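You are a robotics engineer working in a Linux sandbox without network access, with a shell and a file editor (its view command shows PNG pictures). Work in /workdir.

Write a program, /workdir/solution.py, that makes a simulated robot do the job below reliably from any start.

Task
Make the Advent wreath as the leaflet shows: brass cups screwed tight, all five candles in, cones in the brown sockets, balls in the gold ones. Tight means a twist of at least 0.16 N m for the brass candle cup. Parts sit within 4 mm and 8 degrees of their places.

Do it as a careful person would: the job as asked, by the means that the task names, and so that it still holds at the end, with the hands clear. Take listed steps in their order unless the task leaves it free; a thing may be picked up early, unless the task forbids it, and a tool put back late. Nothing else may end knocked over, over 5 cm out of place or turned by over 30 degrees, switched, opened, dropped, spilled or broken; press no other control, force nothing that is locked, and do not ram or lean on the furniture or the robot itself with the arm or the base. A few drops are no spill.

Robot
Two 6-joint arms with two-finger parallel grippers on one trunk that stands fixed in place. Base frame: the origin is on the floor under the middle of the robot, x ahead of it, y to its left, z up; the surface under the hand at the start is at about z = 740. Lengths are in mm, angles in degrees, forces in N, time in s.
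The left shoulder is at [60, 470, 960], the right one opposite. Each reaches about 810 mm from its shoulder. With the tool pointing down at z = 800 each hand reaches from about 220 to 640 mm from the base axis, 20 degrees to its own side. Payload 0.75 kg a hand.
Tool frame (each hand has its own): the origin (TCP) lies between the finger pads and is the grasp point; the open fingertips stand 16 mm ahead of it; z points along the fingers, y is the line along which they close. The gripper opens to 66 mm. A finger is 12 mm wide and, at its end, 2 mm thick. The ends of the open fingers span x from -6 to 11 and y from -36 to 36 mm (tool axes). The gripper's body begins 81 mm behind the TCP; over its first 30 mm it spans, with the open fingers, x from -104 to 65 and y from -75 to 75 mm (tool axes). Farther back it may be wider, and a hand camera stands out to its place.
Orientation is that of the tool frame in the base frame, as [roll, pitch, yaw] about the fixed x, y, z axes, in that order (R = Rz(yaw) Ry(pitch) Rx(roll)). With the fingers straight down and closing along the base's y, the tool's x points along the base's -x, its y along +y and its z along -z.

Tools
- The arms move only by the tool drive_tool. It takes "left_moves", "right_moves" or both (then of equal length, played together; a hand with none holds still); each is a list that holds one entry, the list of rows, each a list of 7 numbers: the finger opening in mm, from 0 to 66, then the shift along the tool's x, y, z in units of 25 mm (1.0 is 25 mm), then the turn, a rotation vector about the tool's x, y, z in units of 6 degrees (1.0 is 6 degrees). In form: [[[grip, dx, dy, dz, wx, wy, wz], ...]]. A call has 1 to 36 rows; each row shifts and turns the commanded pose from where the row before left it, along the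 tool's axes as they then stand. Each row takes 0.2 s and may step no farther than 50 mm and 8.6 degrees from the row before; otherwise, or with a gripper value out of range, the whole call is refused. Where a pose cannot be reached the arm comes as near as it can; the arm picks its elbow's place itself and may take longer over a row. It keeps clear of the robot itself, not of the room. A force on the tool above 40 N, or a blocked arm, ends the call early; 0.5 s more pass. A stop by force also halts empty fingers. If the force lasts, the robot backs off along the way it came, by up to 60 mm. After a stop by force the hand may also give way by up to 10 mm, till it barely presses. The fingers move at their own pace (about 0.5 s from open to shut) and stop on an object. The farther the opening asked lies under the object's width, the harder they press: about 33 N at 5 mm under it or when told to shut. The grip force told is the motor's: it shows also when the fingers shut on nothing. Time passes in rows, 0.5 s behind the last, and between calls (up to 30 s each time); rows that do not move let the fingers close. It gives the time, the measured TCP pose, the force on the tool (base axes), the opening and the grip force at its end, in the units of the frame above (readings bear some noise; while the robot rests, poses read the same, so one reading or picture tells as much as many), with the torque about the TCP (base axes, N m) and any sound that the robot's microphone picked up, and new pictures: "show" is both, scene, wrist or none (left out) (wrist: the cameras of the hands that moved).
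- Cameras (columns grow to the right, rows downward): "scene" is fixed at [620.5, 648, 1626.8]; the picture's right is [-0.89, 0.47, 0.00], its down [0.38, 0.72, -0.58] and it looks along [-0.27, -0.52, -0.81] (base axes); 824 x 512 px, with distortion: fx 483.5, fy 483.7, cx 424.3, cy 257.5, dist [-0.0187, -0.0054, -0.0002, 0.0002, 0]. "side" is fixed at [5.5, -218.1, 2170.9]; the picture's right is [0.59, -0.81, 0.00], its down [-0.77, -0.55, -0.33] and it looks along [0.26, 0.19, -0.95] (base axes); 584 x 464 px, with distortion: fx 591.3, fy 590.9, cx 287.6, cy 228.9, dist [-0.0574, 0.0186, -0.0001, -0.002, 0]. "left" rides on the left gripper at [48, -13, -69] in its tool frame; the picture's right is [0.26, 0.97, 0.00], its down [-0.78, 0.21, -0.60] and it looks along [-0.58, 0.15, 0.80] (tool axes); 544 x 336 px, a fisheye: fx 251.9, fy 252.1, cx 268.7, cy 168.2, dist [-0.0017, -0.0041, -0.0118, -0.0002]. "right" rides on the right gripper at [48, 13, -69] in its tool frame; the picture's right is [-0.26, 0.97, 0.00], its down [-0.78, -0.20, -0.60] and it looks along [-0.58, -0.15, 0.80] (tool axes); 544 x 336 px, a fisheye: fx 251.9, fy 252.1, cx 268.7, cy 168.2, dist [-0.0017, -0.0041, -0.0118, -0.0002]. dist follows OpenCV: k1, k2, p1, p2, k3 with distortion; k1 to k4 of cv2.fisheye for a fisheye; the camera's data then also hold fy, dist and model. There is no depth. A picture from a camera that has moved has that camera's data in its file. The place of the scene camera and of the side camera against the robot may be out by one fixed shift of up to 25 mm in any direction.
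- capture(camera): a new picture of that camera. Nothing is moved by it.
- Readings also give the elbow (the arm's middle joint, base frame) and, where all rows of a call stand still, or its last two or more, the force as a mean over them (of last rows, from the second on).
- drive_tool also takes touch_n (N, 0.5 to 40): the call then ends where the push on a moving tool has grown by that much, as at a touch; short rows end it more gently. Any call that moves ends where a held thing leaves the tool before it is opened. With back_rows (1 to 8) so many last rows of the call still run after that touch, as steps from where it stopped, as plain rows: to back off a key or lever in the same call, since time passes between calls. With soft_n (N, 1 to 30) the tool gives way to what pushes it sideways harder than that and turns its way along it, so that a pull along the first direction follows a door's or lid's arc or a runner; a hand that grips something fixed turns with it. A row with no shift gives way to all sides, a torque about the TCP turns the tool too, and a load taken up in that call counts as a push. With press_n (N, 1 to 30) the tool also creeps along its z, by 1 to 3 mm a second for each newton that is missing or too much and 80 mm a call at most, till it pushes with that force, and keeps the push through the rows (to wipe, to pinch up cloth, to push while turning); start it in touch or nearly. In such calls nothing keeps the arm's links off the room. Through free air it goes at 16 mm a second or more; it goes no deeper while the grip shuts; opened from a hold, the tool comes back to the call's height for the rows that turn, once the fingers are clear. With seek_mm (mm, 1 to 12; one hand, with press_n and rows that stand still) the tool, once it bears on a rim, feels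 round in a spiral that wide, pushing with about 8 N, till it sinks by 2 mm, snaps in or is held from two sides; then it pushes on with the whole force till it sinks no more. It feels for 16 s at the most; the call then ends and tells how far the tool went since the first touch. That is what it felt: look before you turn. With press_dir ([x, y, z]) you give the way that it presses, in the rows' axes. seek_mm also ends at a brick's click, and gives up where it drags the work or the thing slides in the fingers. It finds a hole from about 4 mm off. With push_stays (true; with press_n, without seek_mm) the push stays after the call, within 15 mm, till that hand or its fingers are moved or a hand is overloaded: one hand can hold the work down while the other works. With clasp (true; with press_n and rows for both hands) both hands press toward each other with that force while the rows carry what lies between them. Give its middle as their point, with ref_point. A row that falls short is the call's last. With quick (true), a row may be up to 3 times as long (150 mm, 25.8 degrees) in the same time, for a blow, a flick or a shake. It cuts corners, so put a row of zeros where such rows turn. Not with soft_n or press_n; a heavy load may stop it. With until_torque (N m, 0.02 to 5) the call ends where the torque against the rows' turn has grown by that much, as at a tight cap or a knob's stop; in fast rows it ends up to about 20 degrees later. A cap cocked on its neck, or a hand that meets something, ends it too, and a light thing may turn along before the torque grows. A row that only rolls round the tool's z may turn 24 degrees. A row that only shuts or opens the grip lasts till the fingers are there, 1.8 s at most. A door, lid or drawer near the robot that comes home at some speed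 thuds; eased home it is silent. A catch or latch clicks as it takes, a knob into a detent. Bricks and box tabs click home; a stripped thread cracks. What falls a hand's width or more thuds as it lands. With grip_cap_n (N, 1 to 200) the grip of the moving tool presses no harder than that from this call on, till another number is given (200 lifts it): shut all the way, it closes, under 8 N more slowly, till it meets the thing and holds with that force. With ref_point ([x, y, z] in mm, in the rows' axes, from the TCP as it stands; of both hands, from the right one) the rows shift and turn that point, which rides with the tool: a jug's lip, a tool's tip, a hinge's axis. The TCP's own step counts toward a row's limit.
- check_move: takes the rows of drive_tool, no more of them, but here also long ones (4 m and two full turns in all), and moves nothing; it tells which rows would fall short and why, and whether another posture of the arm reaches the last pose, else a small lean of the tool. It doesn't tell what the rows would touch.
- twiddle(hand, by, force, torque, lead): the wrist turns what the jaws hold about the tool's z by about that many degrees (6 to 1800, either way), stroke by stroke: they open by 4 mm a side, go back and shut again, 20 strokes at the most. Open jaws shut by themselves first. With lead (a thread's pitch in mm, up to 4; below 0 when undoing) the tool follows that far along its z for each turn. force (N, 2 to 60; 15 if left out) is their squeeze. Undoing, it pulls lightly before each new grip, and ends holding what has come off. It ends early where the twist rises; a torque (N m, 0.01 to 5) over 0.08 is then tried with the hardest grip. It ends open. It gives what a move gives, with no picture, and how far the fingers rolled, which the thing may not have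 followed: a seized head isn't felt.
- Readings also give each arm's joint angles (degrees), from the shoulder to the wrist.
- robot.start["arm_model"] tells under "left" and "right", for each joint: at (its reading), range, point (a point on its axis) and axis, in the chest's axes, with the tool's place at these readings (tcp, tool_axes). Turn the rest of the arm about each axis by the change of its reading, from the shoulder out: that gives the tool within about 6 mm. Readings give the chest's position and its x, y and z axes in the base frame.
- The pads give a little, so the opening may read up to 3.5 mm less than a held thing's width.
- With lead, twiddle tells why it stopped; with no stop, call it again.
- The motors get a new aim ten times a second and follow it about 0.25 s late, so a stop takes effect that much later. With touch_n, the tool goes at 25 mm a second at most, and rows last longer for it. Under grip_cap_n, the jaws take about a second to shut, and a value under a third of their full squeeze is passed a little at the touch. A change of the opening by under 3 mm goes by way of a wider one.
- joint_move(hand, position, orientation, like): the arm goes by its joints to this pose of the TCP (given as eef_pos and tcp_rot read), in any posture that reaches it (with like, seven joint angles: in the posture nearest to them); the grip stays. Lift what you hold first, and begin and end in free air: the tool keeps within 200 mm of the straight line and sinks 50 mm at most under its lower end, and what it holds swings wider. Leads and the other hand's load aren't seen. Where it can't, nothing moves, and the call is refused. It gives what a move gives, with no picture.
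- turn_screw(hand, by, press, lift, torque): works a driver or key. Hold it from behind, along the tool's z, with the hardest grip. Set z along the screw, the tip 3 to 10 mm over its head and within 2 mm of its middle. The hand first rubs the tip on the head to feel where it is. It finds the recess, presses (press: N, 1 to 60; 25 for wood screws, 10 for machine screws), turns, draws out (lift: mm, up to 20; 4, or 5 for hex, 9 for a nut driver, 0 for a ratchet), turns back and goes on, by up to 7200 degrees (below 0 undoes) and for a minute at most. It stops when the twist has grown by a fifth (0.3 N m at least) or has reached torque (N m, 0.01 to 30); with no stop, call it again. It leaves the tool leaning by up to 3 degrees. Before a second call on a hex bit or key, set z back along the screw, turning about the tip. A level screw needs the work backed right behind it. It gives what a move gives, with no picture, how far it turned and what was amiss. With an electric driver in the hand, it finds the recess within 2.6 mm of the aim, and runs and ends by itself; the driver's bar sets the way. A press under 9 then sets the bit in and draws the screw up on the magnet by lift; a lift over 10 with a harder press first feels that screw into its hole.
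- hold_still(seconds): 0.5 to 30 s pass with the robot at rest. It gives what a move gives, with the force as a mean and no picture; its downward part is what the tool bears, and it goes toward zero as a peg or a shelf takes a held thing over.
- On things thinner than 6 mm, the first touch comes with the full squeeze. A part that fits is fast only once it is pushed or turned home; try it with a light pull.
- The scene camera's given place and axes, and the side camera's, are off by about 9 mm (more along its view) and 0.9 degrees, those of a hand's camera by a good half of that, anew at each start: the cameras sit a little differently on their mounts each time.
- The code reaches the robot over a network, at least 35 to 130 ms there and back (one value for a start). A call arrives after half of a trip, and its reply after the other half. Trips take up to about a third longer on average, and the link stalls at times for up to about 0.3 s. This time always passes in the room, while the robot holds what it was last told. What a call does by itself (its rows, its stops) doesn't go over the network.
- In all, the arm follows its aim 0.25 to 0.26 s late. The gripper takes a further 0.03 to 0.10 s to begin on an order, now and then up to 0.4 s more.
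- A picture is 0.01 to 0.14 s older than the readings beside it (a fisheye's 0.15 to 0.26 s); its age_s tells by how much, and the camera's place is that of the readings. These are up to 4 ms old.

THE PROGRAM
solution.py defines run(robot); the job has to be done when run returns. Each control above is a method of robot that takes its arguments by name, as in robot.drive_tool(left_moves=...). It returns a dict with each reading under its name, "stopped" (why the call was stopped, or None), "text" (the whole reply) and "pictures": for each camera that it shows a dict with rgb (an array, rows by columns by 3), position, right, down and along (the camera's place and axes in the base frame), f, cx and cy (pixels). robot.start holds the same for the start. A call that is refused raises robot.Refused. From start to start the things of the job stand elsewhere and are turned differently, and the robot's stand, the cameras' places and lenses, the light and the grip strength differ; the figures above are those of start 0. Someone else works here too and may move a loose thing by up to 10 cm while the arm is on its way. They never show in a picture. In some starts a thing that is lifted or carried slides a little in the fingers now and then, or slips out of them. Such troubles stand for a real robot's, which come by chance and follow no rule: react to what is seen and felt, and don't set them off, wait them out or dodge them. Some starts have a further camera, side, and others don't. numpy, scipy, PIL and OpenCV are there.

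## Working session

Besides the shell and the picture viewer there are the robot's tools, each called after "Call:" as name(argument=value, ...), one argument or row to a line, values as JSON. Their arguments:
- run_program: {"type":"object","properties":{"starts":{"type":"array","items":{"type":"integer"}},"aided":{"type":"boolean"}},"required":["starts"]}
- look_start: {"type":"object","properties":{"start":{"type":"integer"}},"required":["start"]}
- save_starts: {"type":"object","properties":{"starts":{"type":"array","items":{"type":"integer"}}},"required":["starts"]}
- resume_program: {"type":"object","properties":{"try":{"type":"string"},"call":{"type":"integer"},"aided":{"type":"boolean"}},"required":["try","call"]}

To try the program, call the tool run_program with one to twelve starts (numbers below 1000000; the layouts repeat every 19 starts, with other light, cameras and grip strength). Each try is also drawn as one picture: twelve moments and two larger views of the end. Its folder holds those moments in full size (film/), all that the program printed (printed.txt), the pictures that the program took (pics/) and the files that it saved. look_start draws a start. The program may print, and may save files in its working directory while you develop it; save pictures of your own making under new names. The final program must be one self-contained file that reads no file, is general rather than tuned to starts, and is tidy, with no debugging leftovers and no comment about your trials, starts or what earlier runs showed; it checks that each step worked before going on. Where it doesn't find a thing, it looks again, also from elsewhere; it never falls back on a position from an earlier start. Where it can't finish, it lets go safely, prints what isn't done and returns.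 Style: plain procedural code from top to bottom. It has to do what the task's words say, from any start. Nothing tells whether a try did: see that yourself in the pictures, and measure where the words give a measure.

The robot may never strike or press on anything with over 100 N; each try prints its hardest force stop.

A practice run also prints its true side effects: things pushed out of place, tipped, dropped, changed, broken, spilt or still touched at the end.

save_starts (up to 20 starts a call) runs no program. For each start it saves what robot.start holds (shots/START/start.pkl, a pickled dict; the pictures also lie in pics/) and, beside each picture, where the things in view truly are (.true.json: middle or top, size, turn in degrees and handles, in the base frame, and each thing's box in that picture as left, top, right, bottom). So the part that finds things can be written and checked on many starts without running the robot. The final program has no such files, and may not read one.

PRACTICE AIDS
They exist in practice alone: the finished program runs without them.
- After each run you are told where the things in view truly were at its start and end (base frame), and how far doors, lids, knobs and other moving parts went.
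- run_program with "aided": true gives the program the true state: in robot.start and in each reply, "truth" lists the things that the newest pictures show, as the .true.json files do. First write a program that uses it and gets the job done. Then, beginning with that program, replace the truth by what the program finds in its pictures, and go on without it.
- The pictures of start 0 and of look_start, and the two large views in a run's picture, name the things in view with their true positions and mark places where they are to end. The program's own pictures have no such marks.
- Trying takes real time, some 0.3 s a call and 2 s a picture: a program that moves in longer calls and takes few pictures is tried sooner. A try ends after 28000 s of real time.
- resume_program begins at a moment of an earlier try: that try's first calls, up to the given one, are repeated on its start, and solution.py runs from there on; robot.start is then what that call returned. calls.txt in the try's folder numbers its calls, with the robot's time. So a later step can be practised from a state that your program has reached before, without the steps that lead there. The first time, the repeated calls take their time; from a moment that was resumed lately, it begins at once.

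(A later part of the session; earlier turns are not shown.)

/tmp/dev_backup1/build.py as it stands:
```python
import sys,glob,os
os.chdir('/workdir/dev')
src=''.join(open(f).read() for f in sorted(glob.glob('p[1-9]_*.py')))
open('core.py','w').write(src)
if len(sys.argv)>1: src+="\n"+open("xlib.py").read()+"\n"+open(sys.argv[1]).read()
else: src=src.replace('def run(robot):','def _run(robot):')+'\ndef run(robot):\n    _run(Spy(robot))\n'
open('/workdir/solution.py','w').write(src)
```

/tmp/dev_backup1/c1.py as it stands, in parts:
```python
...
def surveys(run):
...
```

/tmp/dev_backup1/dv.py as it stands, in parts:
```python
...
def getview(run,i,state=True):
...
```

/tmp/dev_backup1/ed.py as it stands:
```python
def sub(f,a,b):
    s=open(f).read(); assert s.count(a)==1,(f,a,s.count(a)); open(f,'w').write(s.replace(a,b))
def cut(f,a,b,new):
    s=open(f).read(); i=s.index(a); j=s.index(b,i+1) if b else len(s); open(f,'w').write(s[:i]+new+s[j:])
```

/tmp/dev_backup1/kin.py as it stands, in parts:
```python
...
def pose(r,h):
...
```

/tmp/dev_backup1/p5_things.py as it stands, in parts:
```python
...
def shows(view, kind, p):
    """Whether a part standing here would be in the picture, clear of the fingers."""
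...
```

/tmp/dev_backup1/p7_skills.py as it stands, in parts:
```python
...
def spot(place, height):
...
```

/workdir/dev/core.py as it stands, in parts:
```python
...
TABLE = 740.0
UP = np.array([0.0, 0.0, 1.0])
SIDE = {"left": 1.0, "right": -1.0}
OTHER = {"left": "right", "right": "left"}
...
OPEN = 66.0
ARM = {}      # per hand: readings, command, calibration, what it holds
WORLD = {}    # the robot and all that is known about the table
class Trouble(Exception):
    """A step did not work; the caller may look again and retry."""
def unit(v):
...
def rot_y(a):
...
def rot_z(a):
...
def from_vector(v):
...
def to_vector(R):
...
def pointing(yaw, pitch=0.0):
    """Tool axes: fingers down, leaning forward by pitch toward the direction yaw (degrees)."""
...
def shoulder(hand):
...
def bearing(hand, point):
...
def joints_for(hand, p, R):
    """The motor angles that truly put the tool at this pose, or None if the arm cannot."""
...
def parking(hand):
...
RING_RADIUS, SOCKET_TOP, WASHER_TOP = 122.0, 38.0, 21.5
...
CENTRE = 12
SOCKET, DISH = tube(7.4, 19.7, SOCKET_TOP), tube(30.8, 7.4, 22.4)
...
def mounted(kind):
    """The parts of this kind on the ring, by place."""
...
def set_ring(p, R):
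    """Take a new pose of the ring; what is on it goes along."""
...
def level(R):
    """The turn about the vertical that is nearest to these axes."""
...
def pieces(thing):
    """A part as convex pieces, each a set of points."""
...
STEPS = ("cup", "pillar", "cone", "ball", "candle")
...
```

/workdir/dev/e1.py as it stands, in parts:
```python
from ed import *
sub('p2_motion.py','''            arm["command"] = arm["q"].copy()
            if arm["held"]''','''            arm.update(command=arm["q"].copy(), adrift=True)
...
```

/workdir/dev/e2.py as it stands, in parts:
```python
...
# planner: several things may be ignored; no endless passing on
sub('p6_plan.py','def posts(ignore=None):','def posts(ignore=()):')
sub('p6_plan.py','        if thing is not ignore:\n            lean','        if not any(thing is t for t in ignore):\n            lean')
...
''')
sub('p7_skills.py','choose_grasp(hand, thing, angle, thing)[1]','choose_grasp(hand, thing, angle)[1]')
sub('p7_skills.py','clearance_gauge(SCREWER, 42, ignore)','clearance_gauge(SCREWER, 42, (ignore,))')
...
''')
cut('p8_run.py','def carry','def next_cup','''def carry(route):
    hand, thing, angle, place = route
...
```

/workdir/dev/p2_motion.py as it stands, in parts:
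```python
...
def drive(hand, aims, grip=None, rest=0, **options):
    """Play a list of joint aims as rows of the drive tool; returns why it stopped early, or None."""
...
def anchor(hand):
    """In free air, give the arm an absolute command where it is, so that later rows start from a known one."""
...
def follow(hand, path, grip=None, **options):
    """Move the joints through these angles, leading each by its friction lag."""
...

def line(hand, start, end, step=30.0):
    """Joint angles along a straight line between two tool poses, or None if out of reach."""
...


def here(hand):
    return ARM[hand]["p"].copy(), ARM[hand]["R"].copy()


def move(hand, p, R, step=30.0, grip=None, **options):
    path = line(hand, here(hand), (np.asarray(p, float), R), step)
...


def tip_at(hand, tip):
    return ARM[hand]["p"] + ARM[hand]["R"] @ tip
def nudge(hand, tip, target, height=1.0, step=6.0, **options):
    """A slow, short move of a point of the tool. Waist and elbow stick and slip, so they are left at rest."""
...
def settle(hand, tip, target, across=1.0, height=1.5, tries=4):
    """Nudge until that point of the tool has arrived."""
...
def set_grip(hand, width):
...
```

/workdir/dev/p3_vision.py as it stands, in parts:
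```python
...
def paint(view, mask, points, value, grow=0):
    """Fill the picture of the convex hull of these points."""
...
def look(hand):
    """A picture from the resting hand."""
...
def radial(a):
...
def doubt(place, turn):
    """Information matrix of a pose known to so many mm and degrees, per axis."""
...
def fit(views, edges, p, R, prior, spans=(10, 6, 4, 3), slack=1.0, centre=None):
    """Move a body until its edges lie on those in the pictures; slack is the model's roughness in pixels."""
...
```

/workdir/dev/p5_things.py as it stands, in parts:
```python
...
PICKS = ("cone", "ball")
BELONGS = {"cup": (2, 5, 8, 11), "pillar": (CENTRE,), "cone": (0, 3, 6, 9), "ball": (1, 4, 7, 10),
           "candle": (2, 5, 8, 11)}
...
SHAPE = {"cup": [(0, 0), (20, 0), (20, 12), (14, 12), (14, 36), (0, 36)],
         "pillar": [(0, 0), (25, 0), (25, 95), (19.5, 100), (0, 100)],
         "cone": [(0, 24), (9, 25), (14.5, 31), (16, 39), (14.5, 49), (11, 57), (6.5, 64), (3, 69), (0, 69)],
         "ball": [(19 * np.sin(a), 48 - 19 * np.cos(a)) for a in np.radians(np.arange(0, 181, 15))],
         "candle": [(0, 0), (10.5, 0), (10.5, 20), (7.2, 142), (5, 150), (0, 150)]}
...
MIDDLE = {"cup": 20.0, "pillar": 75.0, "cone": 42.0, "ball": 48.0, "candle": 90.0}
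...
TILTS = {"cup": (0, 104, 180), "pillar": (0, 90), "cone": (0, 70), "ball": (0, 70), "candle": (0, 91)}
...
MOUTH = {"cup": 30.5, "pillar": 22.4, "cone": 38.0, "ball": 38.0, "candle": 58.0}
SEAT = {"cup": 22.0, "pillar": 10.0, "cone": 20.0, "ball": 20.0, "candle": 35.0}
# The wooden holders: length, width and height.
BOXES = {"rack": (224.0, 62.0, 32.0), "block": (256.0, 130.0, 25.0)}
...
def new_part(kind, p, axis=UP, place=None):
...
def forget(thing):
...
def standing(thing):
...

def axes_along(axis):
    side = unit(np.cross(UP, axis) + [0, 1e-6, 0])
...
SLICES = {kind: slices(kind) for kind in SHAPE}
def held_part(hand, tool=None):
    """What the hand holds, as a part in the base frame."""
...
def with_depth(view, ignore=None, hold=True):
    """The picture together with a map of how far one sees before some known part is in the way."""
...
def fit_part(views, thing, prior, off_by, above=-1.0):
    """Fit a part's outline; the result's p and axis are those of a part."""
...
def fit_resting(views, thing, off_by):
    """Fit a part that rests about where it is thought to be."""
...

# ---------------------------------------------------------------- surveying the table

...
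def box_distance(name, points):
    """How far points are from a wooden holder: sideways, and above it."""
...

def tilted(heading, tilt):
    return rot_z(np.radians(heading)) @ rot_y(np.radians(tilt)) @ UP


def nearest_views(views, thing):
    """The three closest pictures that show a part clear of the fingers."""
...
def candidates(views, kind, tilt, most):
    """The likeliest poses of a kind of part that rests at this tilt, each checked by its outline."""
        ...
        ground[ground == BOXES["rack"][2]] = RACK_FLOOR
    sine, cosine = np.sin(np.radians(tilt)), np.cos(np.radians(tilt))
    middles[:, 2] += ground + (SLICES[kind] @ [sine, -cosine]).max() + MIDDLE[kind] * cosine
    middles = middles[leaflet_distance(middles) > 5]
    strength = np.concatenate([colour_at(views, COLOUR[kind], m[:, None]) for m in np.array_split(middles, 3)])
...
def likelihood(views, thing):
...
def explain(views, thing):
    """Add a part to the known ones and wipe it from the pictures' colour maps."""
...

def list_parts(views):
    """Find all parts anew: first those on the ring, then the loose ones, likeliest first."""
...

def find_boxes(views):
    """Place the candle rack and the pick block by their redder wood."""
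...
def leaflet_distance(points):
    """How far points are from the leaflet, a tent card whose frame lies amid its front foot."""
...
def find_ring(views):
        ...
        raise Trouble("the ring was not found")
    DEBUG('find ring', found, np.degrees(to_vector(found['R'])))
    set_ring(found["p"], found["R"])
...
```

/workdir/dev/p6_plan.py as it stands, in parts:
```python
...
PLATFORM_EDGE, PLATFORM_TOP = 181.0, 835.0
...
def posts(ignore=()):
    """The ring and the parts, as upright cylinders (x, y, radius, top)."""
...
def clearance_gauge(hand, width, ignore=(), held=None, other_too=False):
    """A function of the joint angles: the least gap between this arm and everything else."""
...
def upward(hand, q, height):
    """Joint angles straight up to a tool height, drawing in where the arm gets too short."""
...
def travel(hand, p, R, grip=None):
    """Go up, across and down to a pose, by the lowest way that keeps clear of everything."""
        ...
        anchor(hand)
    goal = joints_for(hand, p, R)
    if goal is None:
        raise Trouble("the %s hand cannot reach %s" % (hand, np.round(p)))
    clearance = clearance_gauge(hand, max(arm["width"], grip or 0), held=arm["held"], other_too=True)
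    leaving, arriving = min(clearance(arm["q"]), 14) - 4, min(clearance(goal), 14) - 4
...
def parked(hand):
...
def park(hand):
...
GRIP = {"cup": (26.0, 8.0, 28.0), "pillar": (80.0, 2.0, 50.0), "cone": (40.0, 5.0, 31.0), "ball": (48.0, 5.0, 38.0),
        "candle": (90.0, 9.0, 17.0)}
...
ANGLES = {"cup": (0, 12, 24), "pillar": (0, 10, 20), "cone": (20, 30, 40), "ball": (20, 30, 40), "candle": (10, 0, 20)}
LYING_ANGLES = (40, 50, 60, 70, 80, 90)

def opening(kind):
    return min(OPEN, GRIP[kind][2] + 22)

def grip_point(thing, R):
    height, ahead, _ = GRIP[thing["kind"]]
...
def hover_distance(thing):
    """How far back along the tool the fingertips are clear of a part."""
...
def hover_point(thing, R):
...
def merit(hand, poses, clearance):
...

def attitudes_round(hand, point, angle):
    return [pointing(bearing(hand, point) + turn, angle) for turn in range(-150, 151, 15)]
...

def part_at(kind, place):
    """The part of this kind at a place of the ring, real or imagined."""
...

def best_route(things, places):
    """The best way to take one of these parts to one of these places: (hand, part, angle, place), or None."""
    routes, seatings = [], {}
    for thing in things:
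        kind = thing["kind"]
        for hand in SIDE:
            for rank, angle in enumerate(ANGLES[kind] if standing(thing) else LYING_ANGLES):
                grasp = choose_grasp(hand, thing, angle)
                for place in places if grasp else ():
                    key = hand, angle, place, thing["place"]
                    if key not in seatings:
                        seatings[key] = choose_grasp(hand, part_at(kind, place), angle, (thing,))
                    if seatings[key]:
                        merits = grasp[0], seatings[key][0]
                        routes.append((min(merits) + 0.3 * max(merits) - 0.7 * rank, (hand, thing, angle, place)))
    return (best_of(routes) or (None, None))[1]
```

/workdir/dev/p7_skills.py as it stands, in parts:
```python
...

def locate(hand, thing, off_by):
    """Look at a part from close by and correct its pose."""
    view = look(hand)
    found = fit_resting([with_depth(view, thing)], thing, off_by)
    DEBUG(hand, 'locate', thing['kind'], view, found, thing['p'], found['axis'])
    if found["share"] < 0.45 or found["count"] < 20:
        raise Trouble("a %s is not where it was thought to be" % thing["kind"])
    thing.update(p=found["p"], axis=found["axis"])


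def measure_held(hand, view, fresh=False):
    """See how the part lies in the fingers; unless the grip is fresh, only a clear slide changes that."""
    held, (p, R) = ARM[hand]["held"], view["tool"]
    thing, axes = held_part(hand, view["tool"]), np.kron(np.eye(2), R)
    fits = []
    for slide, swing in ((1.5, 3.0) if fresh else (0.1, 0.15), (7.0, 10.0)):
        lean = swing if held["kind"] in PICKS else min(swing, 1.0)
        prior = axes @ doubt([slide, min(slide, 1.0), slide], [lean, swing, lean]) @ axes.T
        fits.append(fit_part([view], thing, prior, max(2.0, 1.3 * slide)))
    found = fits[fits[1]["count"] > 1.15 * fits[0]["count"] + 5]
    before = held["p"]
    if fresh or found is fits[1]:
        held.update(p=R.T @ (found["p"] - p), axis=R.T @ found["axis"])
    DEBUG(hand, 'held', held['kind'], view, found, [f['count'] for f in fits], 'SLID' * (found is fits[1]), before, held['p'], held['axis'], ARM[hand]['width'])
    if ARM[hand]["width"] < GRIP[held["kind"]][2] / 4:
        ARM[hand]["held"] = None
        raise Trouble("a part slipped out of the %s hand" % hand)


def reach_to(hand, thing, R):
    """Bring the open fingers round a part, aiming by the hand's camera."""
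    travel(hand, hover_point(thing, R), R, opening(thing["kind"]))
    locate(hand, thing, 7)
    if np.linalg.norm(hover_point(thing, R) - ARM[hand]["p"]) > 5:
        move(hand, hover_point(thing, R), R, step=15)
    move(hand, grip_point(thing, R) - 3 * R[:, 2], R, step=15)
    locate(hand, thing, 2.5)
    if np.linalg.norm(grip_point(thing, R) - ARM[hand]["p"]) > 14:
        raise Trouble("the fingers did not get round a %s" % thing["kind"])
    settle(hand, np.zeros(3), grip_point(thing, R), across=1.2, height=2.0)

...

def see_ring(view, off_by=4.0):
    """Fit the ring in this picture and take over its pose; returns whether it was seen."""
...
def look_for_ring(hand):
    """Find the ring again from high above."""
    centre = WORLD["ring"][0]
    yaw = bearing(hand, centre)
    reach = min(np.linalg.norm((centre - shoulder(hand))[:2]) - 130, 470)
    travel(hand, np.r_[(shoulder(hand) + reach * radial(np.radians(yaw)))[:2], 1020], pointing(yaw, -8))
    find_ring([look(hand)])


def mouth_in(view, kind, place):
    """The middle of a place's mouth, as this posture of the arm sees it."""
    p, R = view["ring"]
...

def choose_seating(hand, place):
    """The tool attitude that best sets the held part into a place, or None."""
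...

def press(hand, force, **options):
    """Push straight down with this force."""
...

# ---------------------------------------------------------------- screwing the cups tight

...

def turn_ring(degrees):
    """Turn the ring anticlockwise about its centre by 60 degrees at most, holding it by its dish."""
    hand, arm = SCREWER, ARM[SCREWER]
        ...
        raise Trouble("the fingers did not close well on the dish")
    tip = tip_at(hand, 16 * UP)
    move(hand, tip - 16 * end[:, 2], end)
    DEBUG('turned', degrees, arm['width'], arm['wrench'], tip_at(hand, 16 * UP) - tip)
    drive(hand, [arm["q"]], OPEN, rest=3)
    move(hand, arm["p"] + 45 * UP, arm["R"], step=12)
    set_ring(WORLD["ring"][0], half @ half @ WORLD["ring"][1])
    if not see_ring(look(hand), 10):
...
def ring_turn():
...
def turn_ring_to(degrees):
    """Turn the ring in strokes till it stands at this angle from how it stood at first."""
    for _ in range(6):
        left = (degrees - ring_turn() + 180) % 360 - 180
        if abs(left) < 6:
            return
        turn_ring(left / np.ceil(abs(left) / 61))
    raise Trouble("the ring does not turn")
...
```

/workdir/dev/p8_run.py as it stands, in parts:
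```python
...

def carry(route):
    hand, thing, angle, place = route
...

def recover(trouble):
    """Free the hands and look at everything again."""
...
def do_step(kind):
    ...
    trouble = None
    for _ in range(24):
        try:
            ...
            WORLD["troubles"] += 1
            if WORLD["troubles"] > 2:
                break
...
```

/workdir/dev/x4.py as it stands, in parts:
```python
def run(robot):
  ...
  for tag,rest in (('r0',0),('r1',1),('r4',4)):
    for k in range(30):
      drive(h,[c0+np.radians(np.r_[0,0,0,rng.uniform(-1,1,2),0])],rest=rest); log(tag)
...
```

```bash
cd /workdir/dev; cat > e3.py <<'E'
from ed import *
# ---- planning
cut('p6_plan.py','def opening(kind)','def grip_point','''# Angles for a part that is only laid down again; below zero the camera is on the side of its top.
SHIFT_ANGLES = (0, 20, 40, 60, 75, 90, 110, 140, -20, -60, -75, -90, -110, -140)


def narrow(kind):
    """The least opening that lets the fingers pass round a part."""
    return GRIP[kind][2] + 12


def opening(hand, thing, q):
    """How far to open the fingers round a part in this posture: wider where there is room."""
    gap = clearance_gauge(hand, narrow(thing["kind"]), (thing,))(q)
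    return min(OPEN, narrow(thing["kind"]) + np.clip(2 * gap - 10, 0, 10))


''')
sub('p6_plan.py','''80, 90)


# Angles for''','''80, 90)
# Angles for''')
cut('p6_plan.py','def attitudes_round','def part_at','''def attitudes(hand, thing, angle):
    """The tool's attitudes at this angle to a part's axis, with the fingers closing level."""
    x, y, z = thing["axis"]
    if abs(z) > 0.95:
        pitch = angle if z > 0 else angle % 360 - 180
        return [pointing(bearing(hand, thing["p"]) + turn, pitch) for turn in range(-150, 151, 15) if -50 < pitch <= 90]
    tilt, heading = np.degrees([np.arccos(z), np.arctan2(y, x)])
    return [pointing(heading + 90 - 90 * s, angle - s * tilt) for s in (1, -1) if abs(angle - s * tilt) < 50]


def choose_grasp(hand, thing, angle, ignore=()):
    """The best attitude of the tool at this angle to a part: (merit, attitude), or None."""
    options = attitudes(hand, thing, angle)
    clearance = options and clearance_gauge(hand, narrow(thing["kind"]), (thing, *ignore))
    return best_of((grasp_merit(hand, thing, R, clearance), R) for R in options)


''')
cut('p6_plan.py','def best_route',None,'''def best_route(things, places):
    """The best way to take one of these parts to one of these places: (hand, part, angle, goal), or None."""
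    routes, seatings = [], {}
    for thing in things:
        kind = thing["kind"]
        for hand in SIDE:
            for rank, angle in enumerate(ANGLES[kind] if standing(thing) else LYING_ANGLES * (kind != "cup")):
                grasp = choose_grasp(hand, thing, angle)
                for place in places if grasp else ():
                    key, goal = (hand, angle, place, thing["place"]), part_at(kind, place)
                    if key not in seatings:
                        seatings[key] = choose_grasp(hand, goal, angle, (thing,))
                    if seatings[key]:
                        merits = grasp[0], seatings[key][0]
                        routes.append((min(merits) + 0.3 * max(merits) - 0.7 * rank, (hand, thing, angle, goal)))
    return (best_of(routes) or (None, None))[1]


def clear_spots(hand, room, ignore=()):
    """A few points of the bare table within a hand's easy reach; those with this much room and near the ring first."""
    X, Y = np.meshgrid(np.arange(240.0, 620, 20), np.arange(-560.0, 561, 20))
    points = np.stack([X.ravel(), Y.ravel(), np.full(X.size, TABLE)], -1)
    points = points[np.abs(np.linalg.norm((points - shoulder(hand))[:, :2], axis=1) - 420) < 140]
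    cylinders, from_ring = posts(ignore), np.linalg.norm(points - WORLD["ring"][0], axis=1)
    gaps = np.min([(cdist(points[:, :2], cylinders[:, :2]) - cylinders[:, 2]).min(1), from_ring - RING_RADIUS,
                   points[:, 0] - PLATFORM_EDGE, points[:, 1] - WORLD["wall"], leaflet_distance(points)]
                  + [box_distance(name, points)[0] for name in WORLD["boxes"]], 0)
    spots = []
    for i in np.argsort(0.05 * from_ring - np.minimum(gaps, room)):
        if len(spots) < 4 and gaps[i] > room / 2 and all(np.linalg.norm(points[i] - s) > 70 for s in spots):
            spots.append(points[i])
    return spots


def rests(hand, kind, tilts, ignore=()):
    """Poses in which a hand might leave a part on the bare table."""
    return [resting(kind, point, heading, tilt) for tilt in tilts
            for point in clear_spots(hand, 60 + 0.25 * SHAPE[kind][-1][1] * (1 + (tilt > 0)), ignore)
            for heading in range(0, 360, 30 if tilt else 360)]


def best_shift(things, places):
    """A way to lay an awkward part down anew, so that a route opens or it is nearer upright; given like a route."""
    for thing in things:
        kind, ways = thing["kind"], []
        for hand in SIDE:
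            grasps = [(angle, grasp[0]) for angle in SHIFT_ANGLES for grasp in [choose_grasp(hand, thing, angle)] if grasp]
            for goal in rests(hand, kind, TILTS[kind][kind not in ("cup", "pillar"):2], (thing,)) if grasps else ():
                way = best_of((min(worth, landing[0]) - abs(angle - tilt_of(thing) * np.sign(angle)) / 20, angle)
                              for angle, worth in grasps for landing in [choose_grasp(hand, goal, angle, (thing,))] if landing)
                if way:
                    ways.append((way[0] - tilt_of(goal), (hand, thing, way[1], goal)))
        ways = [way for _, way in sorted(ways, key=lambda way: -way[0])]
        for some in (ways[:len(ways) // 2], ways):
            route = best_route([way[3] for way in some], places)
            if route:
                return next(way for way in some if way[3] is route[1])
        if ways and tilt_of(ways[0][3]) < tilt_of(thing) - 30:
            return ways[0]
    return None
''')
sub('p5_things.py','''def axes_along(axis):''','''def tilt_of(thing):
    return np.degrees(np.arccos(np.clip(thing["axis"][2], -1, 1)))


def tilted(heading, tilt):
    return rot_z(np.radians(heading)) @ rot_y(np.radians(tilt)) @ UP


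def resting(kind, point, heading, tilt):
    """A part that rests on level ground with its middle over this point."""
    axis = tilted(heading, tilt)
    lift = (SLICES[kind] @ [np.hypot(*axis[:2]), -axis[2]]).max()
    return new_part(kind, point + lift * UP - MIDDLE[kind] * axis * [1, 1, 0], axis)


def axes_along(axis):''')
sub('p5_things.py','''def tilted(heading, tilt):
    return rot_z(np.radians(heading)) @ rot_y(np.radians(tilt)) @ UP


def nearest_views''','''def nearest_views''')
sub('p5_things.py','''    sine, cosine = np.sin(np.radians(tilt)), np.cos(np.radians(tilt))
    middles[:, 2] += ground + (SLICES[kind] @ [sine, -cosine]).max() + MIDDLE[kind] * cosine
''','''    model = resting(kind, np.zeros(3), 0, tilt)
    middles[:, 2] += ground + (model["p"] + MIDDLE[kind] * model["axis"])[2]
''')
sub('p5_things.py','''# ---------------------------------------------------------------- surveying''','''def fit_leaning(views, thing, outline):
    """A clearly better fit than this outline, for a part that leans on something; else None."""
    kind, axes = thing["kind"], axes_along(thing["axis"])
    middle = thing["p"] + MIDDLE[kind] * thing["axis"]
    leans = [thing["axis"]] + [axes @ tilted(heading, 22) for heading in range(0, 360, 60)]
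    best = max((fit_part(views, new_part(kind, middle - MIDDLE[kind] * axis, axis), doubt(8, 15), 9) for axis in leans),
               key=lambda f: f["share"])
    return best if best["share"] > max(0.6, outline["share"] + 0.2) else None


# ---------------------------------------------------------------- surveying''')
cut('p5_things.py','def list_parts','def find_boxes','''def wipe_ring(views):
    """Wipe the ring's own brass from the pictures' colour maps."""
    rim = radial(np.arange(10) * np.pi / 5)
    for place, radius, top in [(CENTRE, *DISH[2])] + [(k, *SOCKET[2]) for k in BELONGS["ball"]]:
        points = np.vstack([spot(place, z) + radius * rim for z in (top - 15, top)])
        for view in views:
            if ((points - view["c"]) @ view["R"][:, 2]).min() > 0:
                paint(view, view["maps"]["gold"], points, 0, grow=1)


def list_parts(views):
    """Find all parts anew: first those on the ring, then the loose ones, likeliest first."""
    WORLD["things"] = [t for t in WORLD["things"] if t["place"] is not None]
    seated = []
    for kind, places in BELONGS.items():
        for place in places:
            known = mounted(kind).get(place)
            thing = known or new_part(kind, spot(place, SEAT[kind]), place=place)
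            near = [with_depth(view, thing) for view in nearest_views(views, thing)]
            outline = fit_resting(near, thing, 3)
            thing["share"] = outline["share"]
            DEBUG('seated?', kind, place, known is not None, outline, likelihood(views, thing))
            if (kind == "cup" and thing["home"]) or likelihood(views, thing) > (0.08 if known else 0.3):
                leaning = None if thing["home"] else fit_leaning(near, thing, outline)
                seated.append(new_part(kind, leaning["p"], leaning["axis"]) if leaning and tilt_of(leaning) > 10 else thing)
    WORLD["things"] = []
    for thing in seated:
        explain(views, thing)
    wipe_ring(views)
    missing = {kind: len(places) - sum(t["kind"] == kind for t in seated) for kind, places in BELONGS.items()}
    found = [c for kind, n in missing.items() if n for tilt in TILTS[kind] for c in candidates(views, kind, tilt, n + 4)]
    while found:
        scores = [likelihood(views, c) for c in found]
        thing = found.pop(int(np.argmax(scores)))
        if max(scores) < 0.08:
            break
        if thing["share"] < 0.55:
            leaning = fit_leaning(nearest_views(views, thing), thing, thing)
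            thing.update({key: leaning[key] for key in ("p", "axis")} if leaning else {})
        DEBUG('part', thing['kind'], thing['p'], thing['axis'], thing['share'], max(scores))
        explain(views, thing)
        missing[thing["kind"]] -= 1
        found = [c for c in found if missing[c["kind"]]]


''')
sub('p5_things.py','''    DEBUG('find ring', found''','''    if 0 < len(mounted("cup")) < 4:
        turned = [fit(views, ring_edges, found["p"], rot_z(k * np.pi / 2) @ found["R"], doubt(2, 1), (3,)) for k in range(4)]
        DEBUG('quarters', [f['count'] for f in turned], [round(f['share'], 2) for f in turned])
        found = max(turned, key=lambda f: f["share"] + 0.08 * (f is turned[0]))
    DEBUG('find ring', found''')
# ---- skills
cut('p7_skills.py','def locate','def see_ring','''def locate(hand, thing, off_by):
    """Look at a part from close by and correct its pose."""
    view = look(hand)
    found = fit_resting([with_depth(view, thing)], thing, off_by)
    DEBUG(hand, 'locate', thing['kind'], view, found, thing['p'], found['axis'])
    if found["share"] < 0.45 or found["count"] < 20:
        raise Trouble("a %s is not where it was thought to be" % thing["kind"])
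    thing.update(p=found["p"], axis=found["axis"])


def measure_held(hand, view, fresh=None):
    """See how the part lies in the fingers. Unless it may freshly have swung (by so many degrees),
    only a clear slide changes that; returns whether there was one."""
    held, (p, R) = ARM[hand]["held"], view["tool"]
    if ARM[hand]["width"] < GRIP[held["kind"]][2] / 4:
        ARM[hand]["held"] = None
        raise Trouble("a part slipped out of the %s hand" % hand)
    thing, axes, pick = held_part(hand, view["tool"]), np.kron(np.eye(2), R), held["kind"] in PICKS
    fits, found = [], None
    for slide, swing in [(fresh / 2, fresh)] * 2 if fresh else [(0.1, 0.15), (7.0, 0.15), (7.0, 10.0)]:
        slide, swing = (7.0, 10.0) if fresh and fits else (slide, swing)
        lean = swing if pick else min(swing, 1.0)
        prior = axes @ doubt([slide, min(slide, 1.0), slide], [lean, swing, lean]) @ axes.T
        fits.append(fit_part([view], thing, prior, max(2.0, 1.3 * slide)))
        stem = fits[-1]["good"][fits[-1]["label"] == 1]
        sure = not pick or swing < 1 or stem.sum() > 0.7 * len(stem) + 2
        if found is None or (sure and fits[-1]["count"] > 1.15 * found["count"] + 5):
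            found = fits[-1]
    before = held["p"]
    if fresh or found is not fits[0]:
        held.update(p=R.T @ (found["p"] - p), axis=R.T @ found["axis"])
    DEBUG(hand, 'held', held['kind'], view, found, [f['count'] for f in fits], 'SLID' * (found is not fits[0]), before, held['p'], held['axis'], ARM[hand]['width'])
    return found is not fits[0]


def reach_to(hand, thing, R):
    """Bring the open fingers round a part, aiming by the hand's camera."""
    travel(hand, hover_point(thing, R), R, opening(hand, thing, reachable(hand, grip_point(thing, R), R)))
    locate(hand, thing, 7)
    if np.linalg.norm(hover_point(thing, R) - ARM[hand]["p"]) > 5:
        move(hand, hover_point(thing, R), R, step=15)
    move(hand, grip_point(thing, R) - 3 * R[:, 2], R, step=15)
    locate(hand, thing, 2.5)
    if np.linalg.norm(grip_point(thing, R) - ARM[hand]["p"]) > 14:
        raise Trouble("the fingers did not get round a %s" % thing["kind"])
    settle(hand, np.zeros(3), grip_point(thing, R), across=1.2, height=2.0)


def pick_up(hand, thing, angle):
    arm, kind = ARM[hand], thing["kind"]
    height, _, width = GRIP[kind]
    park(OTHER[hand])
    DEBUG('pick', hand, kind, thing['p'], thing['axis'], thing['place'], angle)
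    reach_to(hand, thing, choose_grasp(hand, thing, angle)[1])
    p, R = here(hand)
    drive(hand, [arm["q"]], 0, rest=3)
    DEBUG('   gripped', arm['width'], arm['squeeze'])
    if abs(arm["width"] - width) > 6:
        raise Trouble("the fingers did not close well on a %s" % kind)
    axis = unit(R.T @ thing["axis"] * [1, kind in PICKS, 1])
    middle = R.T @ (thing["p"] + height * thing["axis"] - p) * [1, 0, 1]
    arm["held"] = {"kind": kind, "p": middle - height * axis, "axis": axis}
    forget(thing)
    move(hand, p + 45 * UP, R, step=12)
    measure_held(hand, look(hand), fresh=3.0)


def holding(hand, foot, R, axis=UP):
    """The tool pose near this attitude that holds the part along this axis with its foot at this point."""
    held = ARM[hand]["held"]
    for _ in range(2):
        R = from_vector(np.cross(R @ held["axis"], axis)) @ R
    return foot - R @ held["p"], R


''')
cut('p7_skills.py','def choose_seating','def press','''def choose_landing(hand, goal):
    """The tool attitude that best brings the held part into the pose of the goal: (merit, attitude), or None."""
    held, options = ARM[hand]["held"], []
    clearance = clearance_gauge(hand, narrow(held["kind"]))
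    for R in attitudes(hand, goal, np.degrees(np.arctan2(-held["axis"][0], -held["axis"][2]))):
        p, R = holding(hand, goal["p"], R, goal["axis"])
        back, above = p - hover_distance(goal) * R[:, 2], (p + 50 * UP, R)
        worth = merit(hand, [(p, R), ((p + back) / 2, R), (back, R), above], clearance)
        if worth is not None and goal["place"] is not None:
            worth += 2 * min(2.0, landmarks(hand, goal["place"], above))
        options.append((worth, R))
    return best_of(options)


def find_rest(hand, tilts):
    """Where and how to leave the held part on the bare table, at the first of these tilts that can be had."""
    for goal in rests(hand, ARM[hand]["held"]["kind"], tilts):
        if (choose_landing(hand, goal) or [0])[0] > 4:
            return goal
    raise Trouble("there is no room on the table")


def inspect_held(hand):
    """Measure a held pick over the bare table, where its dark stem shows."""
    goal = find_rest(hand, [0])
    travel(hand, *holding(hand, goal["p"] + 35 * UP, choose_landing(hand, goal)[1]))
    measure_held(hand, look(hand), fresh=8.0)


def line_up(hand, place):
    """Bring the held part upright just above a place; returns the place's mouth."""
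    kind = ARM[hand]["held"]["kind"]
    for _ in range(5):
        landing = choose_landing(hand, part_at(kind, place))
        if landing is None:
            break
        R, above = landing[1], spot(place, MOUTH[kind] + 30)
        aside = holding(hand, above - 25 * unit(R[:, 0] * [1, 1, 0]), R)
        clear = kind == "cup" and merit(hand, [aside], clearance_gauge(hand, 30, held=ARM[hand]["held"]))
        travel(hand, *(aside if clear else holding(hand, above, R)))
        view = look(hand)
        if measure_held(hand, view) and kind in PICKS:
            inspect_held(hand)
        elif see_ring(view):
            mouth = mouth_in(view, kind, place)
            move(hand, *holding(hand, mouth + 20 * UP, R), step=15)
            move(hand, *holding(hand, mouth + 7 * UP, R), step=8)
            view = look(hand)
            measure_held(hand, view)
            return mouth_in(view, kind, place) if see_ring(view, 1.0) else mouth
        else:
            look_for_ring(hand)
    raise Trouble("the %s could not be lined up with its place" % kind)


def lower(hand, point, depth):
    """Lower the held part in short steps to this point and up to so much deeper, till it bears on something."""
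    foot, lead = ARM[hand]["held"]["p"], 6
    reached = point[2] - tip_at(hand, foot)[2]
    while reached < depth + 5 and lead < 12:
        nudge(hand, foot, point - (reached + lead) * UP, step=3)
        before, reached = reached, point[2] - tip_at(hand, foot)[2]
        lead = 6 if reached > before + 1.5 else lead + 3 + 3 * (ARM[hand]["wrench"][2] > 4.5)
        DEBUG('   lower', tip_at(hand, foot) - point, ARM[hand]['wrench'][:3])


def is_in(hand, mouth, depth):
    """Whether the held part, as the camera sees it, has gone to the bottom of the hole at this mouth."""
    pressed, R = here(hand)
    measure_held(hand, look(hand))
    miss = pressed + R @ ARM[hand]["held"]["p"] - mouth
    DEBUG('try', ARM[hand]['held']['kind'], miss)
    return 0.72 * depth < -miss[2] < depth + 5 and np.hypot(miss[0], miss[1]) < 6


''')
cut('p7_skills.py','def press','# ---------------------------------------------------------------- screwing','''def feel_for_stud(hand):
    """Let the tool press the held cup down and feel round for the stud."""
    arm = ARM[hand]
    drive(hand, [], rest=3, press_n=8, seek_mm=4, press_dir=(-UP @ arm["R"]).tolist())
    arm.update(command=arm["q"].copy(), adrift=True)
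    DEBUG('   press', [l for l in WORLD['robot'].last['text'].split('\\n') if 'touch' in l])


def let_go(hand, thing):
    """Open the fingers and draw back from a part."""
    arm = ARM[hand]
    arm["held"] = None
    WORLD["things"].append(thing)
    drive(hand, [arm["q"]], rest=1)
    set_grip(hand, opening(hand, thing, arm["q"]))
    p, R = here(hand)
    move(hand, p - hover_distance(thing) * R[:, 2], R, step=15)


def put_in(hand, place):
    """Set the held part into a place, push it home and check that it sits."""
    held = ARM[hand]["held"]
    kind = held["kind"]
    depth = MOUTH[kind] - SEAT[kind] - THREAD * (kind == "cup")
    DEBUG('place', hand, kind, place)
    for k, offset in enumerate(SEARCH):
        mouth = line_up(hand, place)
        aim = mouth + rot_z(ARM[hand]["q"][0]) @ [*offset, 0]
        settle(hand, held["p"], aim + 2 * UP, across=0.8)
        lower(hand, aim, depth)
        if is_in(hand, mouth, depth):
            break
        if kind == "cup":
            feel_for_stud(hand)
            lower(hand, np.r_[tip_at(hand, held["p"])[:2], mouth[2]], depth)
            if is_in(hand, mouth, depth):
                break
        move(hand, ARM[hand]["p"] + (mouth[2] + 25 - tip_at(hand, held["p"])[2]) * UP, ARM[hand]["R"], step=8)
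        if kind in PICKS and k % 2:
            inspect_held(hand)
    else:
        raise Trouble("the %s did not go into its place" % kind)
    thing = new_part(kind, spot(place, MOUTH[kind] - depth), place=place)
    let_go(hand, thing)
    view = look(hand)
    see_ring(view)
    found = fit_resting([with_depth(view, thing)], thing, 2.5)
    off = found["p"] - spot(place, MOUTH[kind] - depth)
    DEBUG('placed', kind, view, found, off, tilt_of(found), TRUTH(thing['p']))
    if found["share"] < 0.35 or np.linalg.norm(off) > 8 or tilt_of(found) > 8:
        raise Trouble("the %s does not sit right" % kind)
    thing["home"] = kind != "cup"


def set_down(hand, goal):
    """Leave the held part on the table in the pose of the goal."""
    landing = choose_landing(hand, goal) or choose_landing(hand, goal := find_rest(hand, TILTS[goal["kind"]]))
    DEBUG('set down', goal['p'], goal['axis'])
    travel(hand, *holding(hand, goal["p"] + 35 * UP, landing[1], goal["axis"]))
    measure_held(hand, look(hand), fresh=3.0)
    move(hand, *holding(hand, goal["p"] + 8 * UP, landing[1], goal["axis"]), step=8)
    lower(hand, goal["p"], 0)
    let_go(hand, goal)


def free_hand(hand):
    """After trouble: set down what the hand holds, or else open the fingers and rise."""
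    arm = ARM[hand]
    if not parked(hand):
        drive(hand, [arm["q"]], None if arm["held"] else max(arm["grip"], arm["width"] + 14), rest=1)
        follow(hand, upward(hand, arm["q"], arm["p"][2] + 70)[1:])
    anchor(hand)
    if arm["held"]:
        set_down(hand, find_rest(hand, TILTS[arm["held"]["kind"]]))


''')
sub('p5_things.py','''# The wooden holders''','''THREAD = 3.0
# The wooden holders''')
sub('p2_motion.py','''def line(hand, start''','''def reachable(hand, p, R):
    q = joints_for(hand, p, R)
    if q is None:
        raise Trouble("the %s hand cannot reach %s" % (hand, np.round(p)))
    return q


def line(hand, start''')
cut('p2_motion.py','def line(hand','def here','')
cut('p2_motion.py','def move(hand','def tip_at','''def move(hand, p, R, step=30.0):
    """Take the tool along a straight line to a pose."""
    p0, R0 = here(hand)
    turn = to_vector(R0.T @ R)
    n = int(max(np.linalg.norm(p - p0) / step, np.degrees(np.linalg.norm(turn)) / 6)) + 1
    return follow(hand, [reachable(hand, p0 + (p - p0) * s, R0 @ from_vector(turn * s)) for s in np.arange(1, n + 1) / n])


''')
sub('p6_plan.py','''    goal = joints_for(hand, p, R)
    if goal is None:
        raise Trouble("the %s hand cannot reach %s" % (hand, np.round(p)))
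    clearance''','''    goal = reachable(hand, p, R)
    clearance''')
sub('p7_skills.py','''def turn_ring(degrees):
    """Turn the ring anticlockwise about its centre by 60 degrees at most, holding it by its dish."""''','''def turn_ring(degrees, centre):
    """Lift the ring a little by its dish, turn it anticlockwise by 60 degrees at most and set it down at centre."""''')
sub('p7_skills.py','''    tip = tip_at(hand, 16 * UP)
    move(hand, tip - 16 * end[:, 2], end)
    DEBUG('turned', degrees, arm['width'], arm['wrench'], tip_at(hand, 16 * UP) - tip)
    drive(hand, [arm["q"]], OPEN, rest=3)
    move(hand, arm["p"] + 45 * UP, arm["R"], step=12)
    set_ring(WORLD["ring"][0], half @ half @ WORLD["ring"][1])''','''    tip, shift = tip_at(hand, 16 * UP), centre - WORLD["ring"][0]
    move(hand, arm["p"] + 9 * UP, arm["R"], step=4)
    DEBUG('lifted', arm['width'], arm['wrench'], tip_at(hand, 16 * UP) - tip)
    move(hand, tip + shift + 9 * UP - 16 * end[:, 2], end)
    DEBUG('turned', degrees, arm['width'], arm['wrench'], tip_at(hand, 16 * UP) - tip, shift)
    nudge(hand, 16 * UP, tip + shift, step=3)
    drive(hand, [arm["q"]], OPEN, rest=3)
    move(hand, arm["p"] + 45 * UP, arm["R"], step=12)
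    set_ring(centre, half @ half @ WORLD["ring"][1])''')
sub('p7_skills.py','''    for _ in range(6):
        left = (degrees - ring_turn() + 180) % 360 - 180
        if abs(left) < 6:
            return
        turn_ring(left / np.ceil(abs(left) / 61))''','''    centre = WORLD["ring"][0]
    for _ in range(8):
        left = (degrees - ring_turn() + 180) % 360 - 180
        DEBUG('ring turn', ring_turn(), left, TRUTH(centre))
        if abs(left) < 8:
            return
        if np.linalg.norm(WORLD["ring"][0] - centre) > 25:
            centre = WORLD["ring"][0]
        turn_ring(left / np.ceil(abs(left) / 61), centre)''')
# ---- run
cut('p8_run.py','def carry','def recover','''def loose(kind):
    return [t for t in WORLD["things"] if t["kind"] == kind and t["place"] is None]


def carry(route, kind):
    if route is None:
        raise Trouble("no loose %s is within reach" % kind)
    hand, thing, angle, goal = route
    pick_up(hand, thing, angle)
    set_down(hand, goal) if goal["place"] is None else put_in(hand, goal["place"])


def next_cup():
    stud = bring_round(unfinished("cup"))
    if stud in mounted("cup"):
        screw_tight(mounted("cup")[stud])
    else:
        carry(best_route(loose("cup"), [stud]) or best_shift(loose("cup"), [stud]), "cup")


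def next_part(kind):
    """Fill the place farthest from the loose parts; if no hand reaches both, pass a part on by way of a nearer place."""
    parts, supplier = mounted(kind), shoulder("left" if kind in PICKS else "right")
    for place in sorted(unfinished(kind), key=lambda k: (k not in parts, -np.linalg.norm(spot(k, 0) - supplier))):
        route = best_route([parts[place]] if place in parts else loose(kind), [place])
        if route is None and place not in parts:
            stages = [k for k in BELONGS[kind] if best_route(loose(kind), [k]) and best_route([part_at(kind, k)], [place])]
            route = best_route([parts[k] for k in stages if k in parts], [place]) or best_route(loose(kind), stages)
        if route:
            return carry(route, kind)
    carry(best_shift(loose(kind), unfinished(kind)) or best_shift(loose(kind), BELONGS[kind]), kind)


''')
sub('p8_run.py','WORLD["troubles"] > 2','WORLD["troubles"] > 5')
sub('p8_run.py','range(24)','range(30)')
E
python3 e3.py && python3 build.py; grep -n "upright(\|attitudes_round\|opening(" p*.py | grep -v "def "; python3 --version; cat s1.py | head -30
```

```text
unused ['_time', 'slices', 'SOUNDS']
p7_skills.py:46:    travel(hand, hover_point(thing, R), R, opening(hand, thing, reachable(hand, grip_point(thing, R), R)))
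p7_skills.py:208:    set_grip(hand, opening(hand, thing, arm["q"]))
Python 3.13.15
from c1 import *
import time
def D(*a):
    if a[0] in ('part','box','leaflet'): print('  ',*[np.round(x,2) if isinstance(x,(float,np.floating)) else x for x in a])
core.DEBUG=D
for run in sys.argv[1:]:
    s=int(run.split('start')[1])%19; T=truth(s); print(run)
    vs=[getview(run,i) for i in surveys(run)]; WORLD.update(things=[],boxes={}); vs=[place_camera(v) for v in vs]
    t=time.time(); find_leaflet(vs); find_boxes(vs); t1=time.time(); list_parts(vs); print('time',t1-t,time.time()-t1,[ (t['kind'],t['place']) for t in WORLD['things'] if t['place'] is not None])
    print('miss',[(t['name'][:9],t['centre']) for t in T if 'ring' not in t['name'] and min(np.linalg.norm((u['p']+30*u['axis'])[:2]-t['centre'][:2]) for u in WORLD['things'])>12])
```

```bash
cd /workdir/dev; python3 - <<'E'
from ed import *
sub('p7_skills.py','''[(fresh / 2, fresh)] * 2 if fresh else [(0.1, 0.15), (7.0, 0.15), (7.0, 10.0)]:
        slide, swing = (7.0, 10.0) if fresh and fits else (slide, swing)
''','''([(fresh / 2, fresh)] if fresh else [(0.1, 0.15), (7.0, 0.15)]) + [(7.0, 10.0)]:
''')
E
python3 build.py; cat dv.py | head -40; cat > g3.py <<'E'
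from c1 import *
import time,copy
core.DEBUG=lambda *a:None
rng=np.random.default_rng(1)
for run in sys.argv[1:]:
    v=getview(run,surveys(run)[-1]); base=list(WORLD['things']); print(run,len(base),WORLD['ring'][0])
    for h in SIDE: ARM[h]['q']=joints_for(h,*parking(h))
    for kind in SHAPE:
        res=[];t0=time.time()
        for n in range(8):
            WORLD['things']=[t for t in base if STEPS.index(t['kind'])>STEPS.index(kind)]+[new_part(k,spot(p,SEAT[k]),place=p) for k in STEPS[:STEPS.index(kind)] for p in BELONGS[k]]
            while 1:
                pt=np.array([rng.uniform(230,600),rng.uniform(-50,520)*(1 if kind in PICKS else -1),740.]); c=posts()
                th=resting(kind,pt,rng.uniform(0,360),rng.choice(TILTS[kind][1:]))
                P=np.vstack(pieces(th))
                if (cdist(P[:,:2],c[:,:2])-c[:,2]).min()>3 and leaflet_distance(P).min()>3 and P[:,0].min()>185 and all(box_distance(b,P)[0].min()>3 for b in WORLD['boxes']): break
            WORLD['things'].append(th); pl=[BELONGS[kind][-1]]; s=''
            for step in range(4):
                if best_route([th],BELONGS[kind]): s+='R'; break
                w=best_shift([th],BELONGS[kind])
                if not w: s+='X%s'%pt[:2].round(); break
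                s+='s%d'%tilt_of(w[3]); forget(th); th=w[3]; WORLD['things'].append(th)
            res.append(s)
        print('  ',kind,res,round(time.time()-t0,1))
E
python3 g3.py 015_start1 015_start3
```

```text
unused ['SOUNDS', '_time', 'slices']
import sys,pickle,cv2,numpy as np,glob
import core; from core import *
from mont import mont
def rundir(r): return sorted(glob.glob(f'/workdir/runs/{r}*'))[0]
def getview(run,i,state=True):
    v=pickle.load(open(f'{rundir(run)}/dbg/{i:03d}.pkl','rb'))
    rgb=cv2.imdecode(v['png'],1)
    if state: ARM.update(v['ARM']); WORLD.update(v['WORLD'])
    v['image']=rgb.astype(np.float32); v['maps']=colour_maps(rgb,v['ARM'][v['hand']]['wood'])
    return place_camera(v) if state else v
def overlay(v,fits=(),s=2,mask=False,pts=None):
    im=cv2.resize(v['image'].astype(np.uint8)[:,:,::-1],None,fx=s,fy=s,interpolation=cv2.INTER_CUBIC)
    im=np.ascontiguousarray((255*(im/255.)**.7).astype(np.uint8))
    if mask:
        cs,_=cv2.findContours(cv2.resize(v['free'],None,fx=s,fy=s,interpolation=cv2.INTER_NEAREST),cv2.RETR_LIST,cv2.CHAIN_APPROX_NONE); cv2.drawContours(im,cs,-1,(255,0,255),1)
    for F in fits:
        for p,g in zip(F['uv'],F['good']): cv2.circle(im,tuple(int(x) for x in np.round((p+.5)*s-.5)),1,(255,255,0) if g else (0,0,255),-1)
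    if pts is not None:
        for p in project(v,pts): cv2.circle(im,tuple(int(x) for x in np.round((p+.5)*s-.5)),1,(0,255,0),-1)
    return im
if __name__=='__main__':
    run,cols,s=sys.argv[1],int(sys.argv[2]),float(sys.argv[3]); ims=[];lab=[]
    for a in sys.argv[4:]:
        v=getview(run,int(a.rstrip('mr'))); ims.append(overlay(v,() if a.endswith('r') else v['fits'],s,a.endswith('m'))); lab.append(a+' '+v['text'][:30])
    mont(ims,'/workdir/v/m1.png',cols,1,lab)
015_start1 17 [370.24 -17.57 740.  ]
   cup ['s104X[ 381. -263.]', 'X[ 342. -208.]', 's104X[ 334. -227.]', 'X[ 289. -503.]', 'X[ 253. -316.]', 's104X[ 419. -379.]', 's104X[ 286. -225.]', 'X[ 570. -421.]'] 15.7
   pillar ['R', 'R', 'R', 'R', 'R', 'R', 's90R', 'R'] 2.5
   cone ['X[371. 237.]', 'R', 'R', 's70R', 'R', 'R', 'R', 'R'] 5.4
   ball ['R', 'R', 's70R', 'R', 's70R', 's70R', 'R', 'R'] 10.5
   candle ['R', 'R', 'X[ 415. -192.]', 'R', 'R', 'R', 'R', 's91R'] 5.2
015_start3 17 [428.29 -69.83 740.  ]
   cup ['s104X[ 295. -227.]', 's104X[ 249. -422.]', 'X[ 572. -329.]', 's0R', 's104X[ 531. -508.]', 'X[ 267. -222.]', 's104X[ 372. -513.]', 's104X[ 336. -490.]'] 16.9
   pillar ['R', 'R', 'R', 'R', 'R', 'R', 'X[ 587. -385.]', 'R'] 1.2
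   cone ['R', 'R', 'X[480. 190.]', 'R', 'X[501. 183.]', 'R', 'R', 'R'] 2.3
   ball ['R', 'R', 'R', 'R', 'X[256.  -8.]', 'R', 'R', 'X[574.  83.]'] 1.9
   candle ['R', 'R', 'R', 'R', 'R', 'X[231. -71.]', 'X[ 445. -414.]', 's91R'] 3.6
```

```bash
cd /workdir/dev; python3 - <<'E'
from ed import *
sub('p6_plan.py','''-90, -110, -140)
''','''-90, -110, -140)
# The tilts at which it may be let go; from a slant a cup falls on to its foot.
SHIFT_TILTS = {"cup": (0, 35, 104), "pillar": (0, 90), "cone": (70,), "ball": (70,), "candle": (91,)}
''')
sub('p6_plan.py','''TILTS[kind][kind not in ("cup", "pillar"):2]''','SHIFT_TILTS[kind]')
sub('p6_plan.py','''def best_shift(''','''def at_rest(goal):
    """Where a part that is let go in this pose ends."""
    return goal if tilt_of(goal) > 45 else new_part(goal["kind"], np.r_[goal["p"][:2], TABLE])


def best_shift(''')
cut('p6_plan.py','''        for some in (ways[''','''    return None''','''        for some in (ways[:12], ways[12:]):
            ends = [at_rest(way[3]) for way in some]
            route = best_route(ends, places)
            if route:
                return next(way for way, end in zip(some, ends) if end is route[1])
        if ways and tilt_of(ways[0][3]) < tilt_of(thing) - 30:
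            return ways[0]
''')
sub('p7_skills.py','''    let_go(hand, goal)
''','''    let_go(hand, at_rest(goal))
''')
E
python3 build.py; sed -i 's/th=w\[3\]/th=at_rest(w[3])/; s/for kind in SHAPE:/for kind in ["cup"]:/; s/range(8)/range(14)/' g3.py; python3 g3.py 015_start1 015_start3; echo '{}' > steps.txt
```

```text
unused ['SOUNDS', '_time', 'slices']
015_start1 17 [370.24 -17.57 740.  ]
   cup ['s104s35R', 's35R', 's104s35R', 'X[ 289. -503.]', 's35R', 's104s35R', 's104s35R', 'X[ 570. -421.]', 's104s35R', 'X[ 371. -363.]', 's104s35R', 's104s35R', 's104s35R', 's104s35R'] 65.7
015_start3 17 [428.29 -69.83 740.  ]
   cup ['s35R', 'X[ 570. -343.]', 's35R', 's35R', 's104s35R', 's35R', 'X[ 591. -306.]', 's104s35R', 's104s35R', 's104s35R', 's104s35R', 's104s35R', 's104s35R', 's104s35R'] 58.4
```

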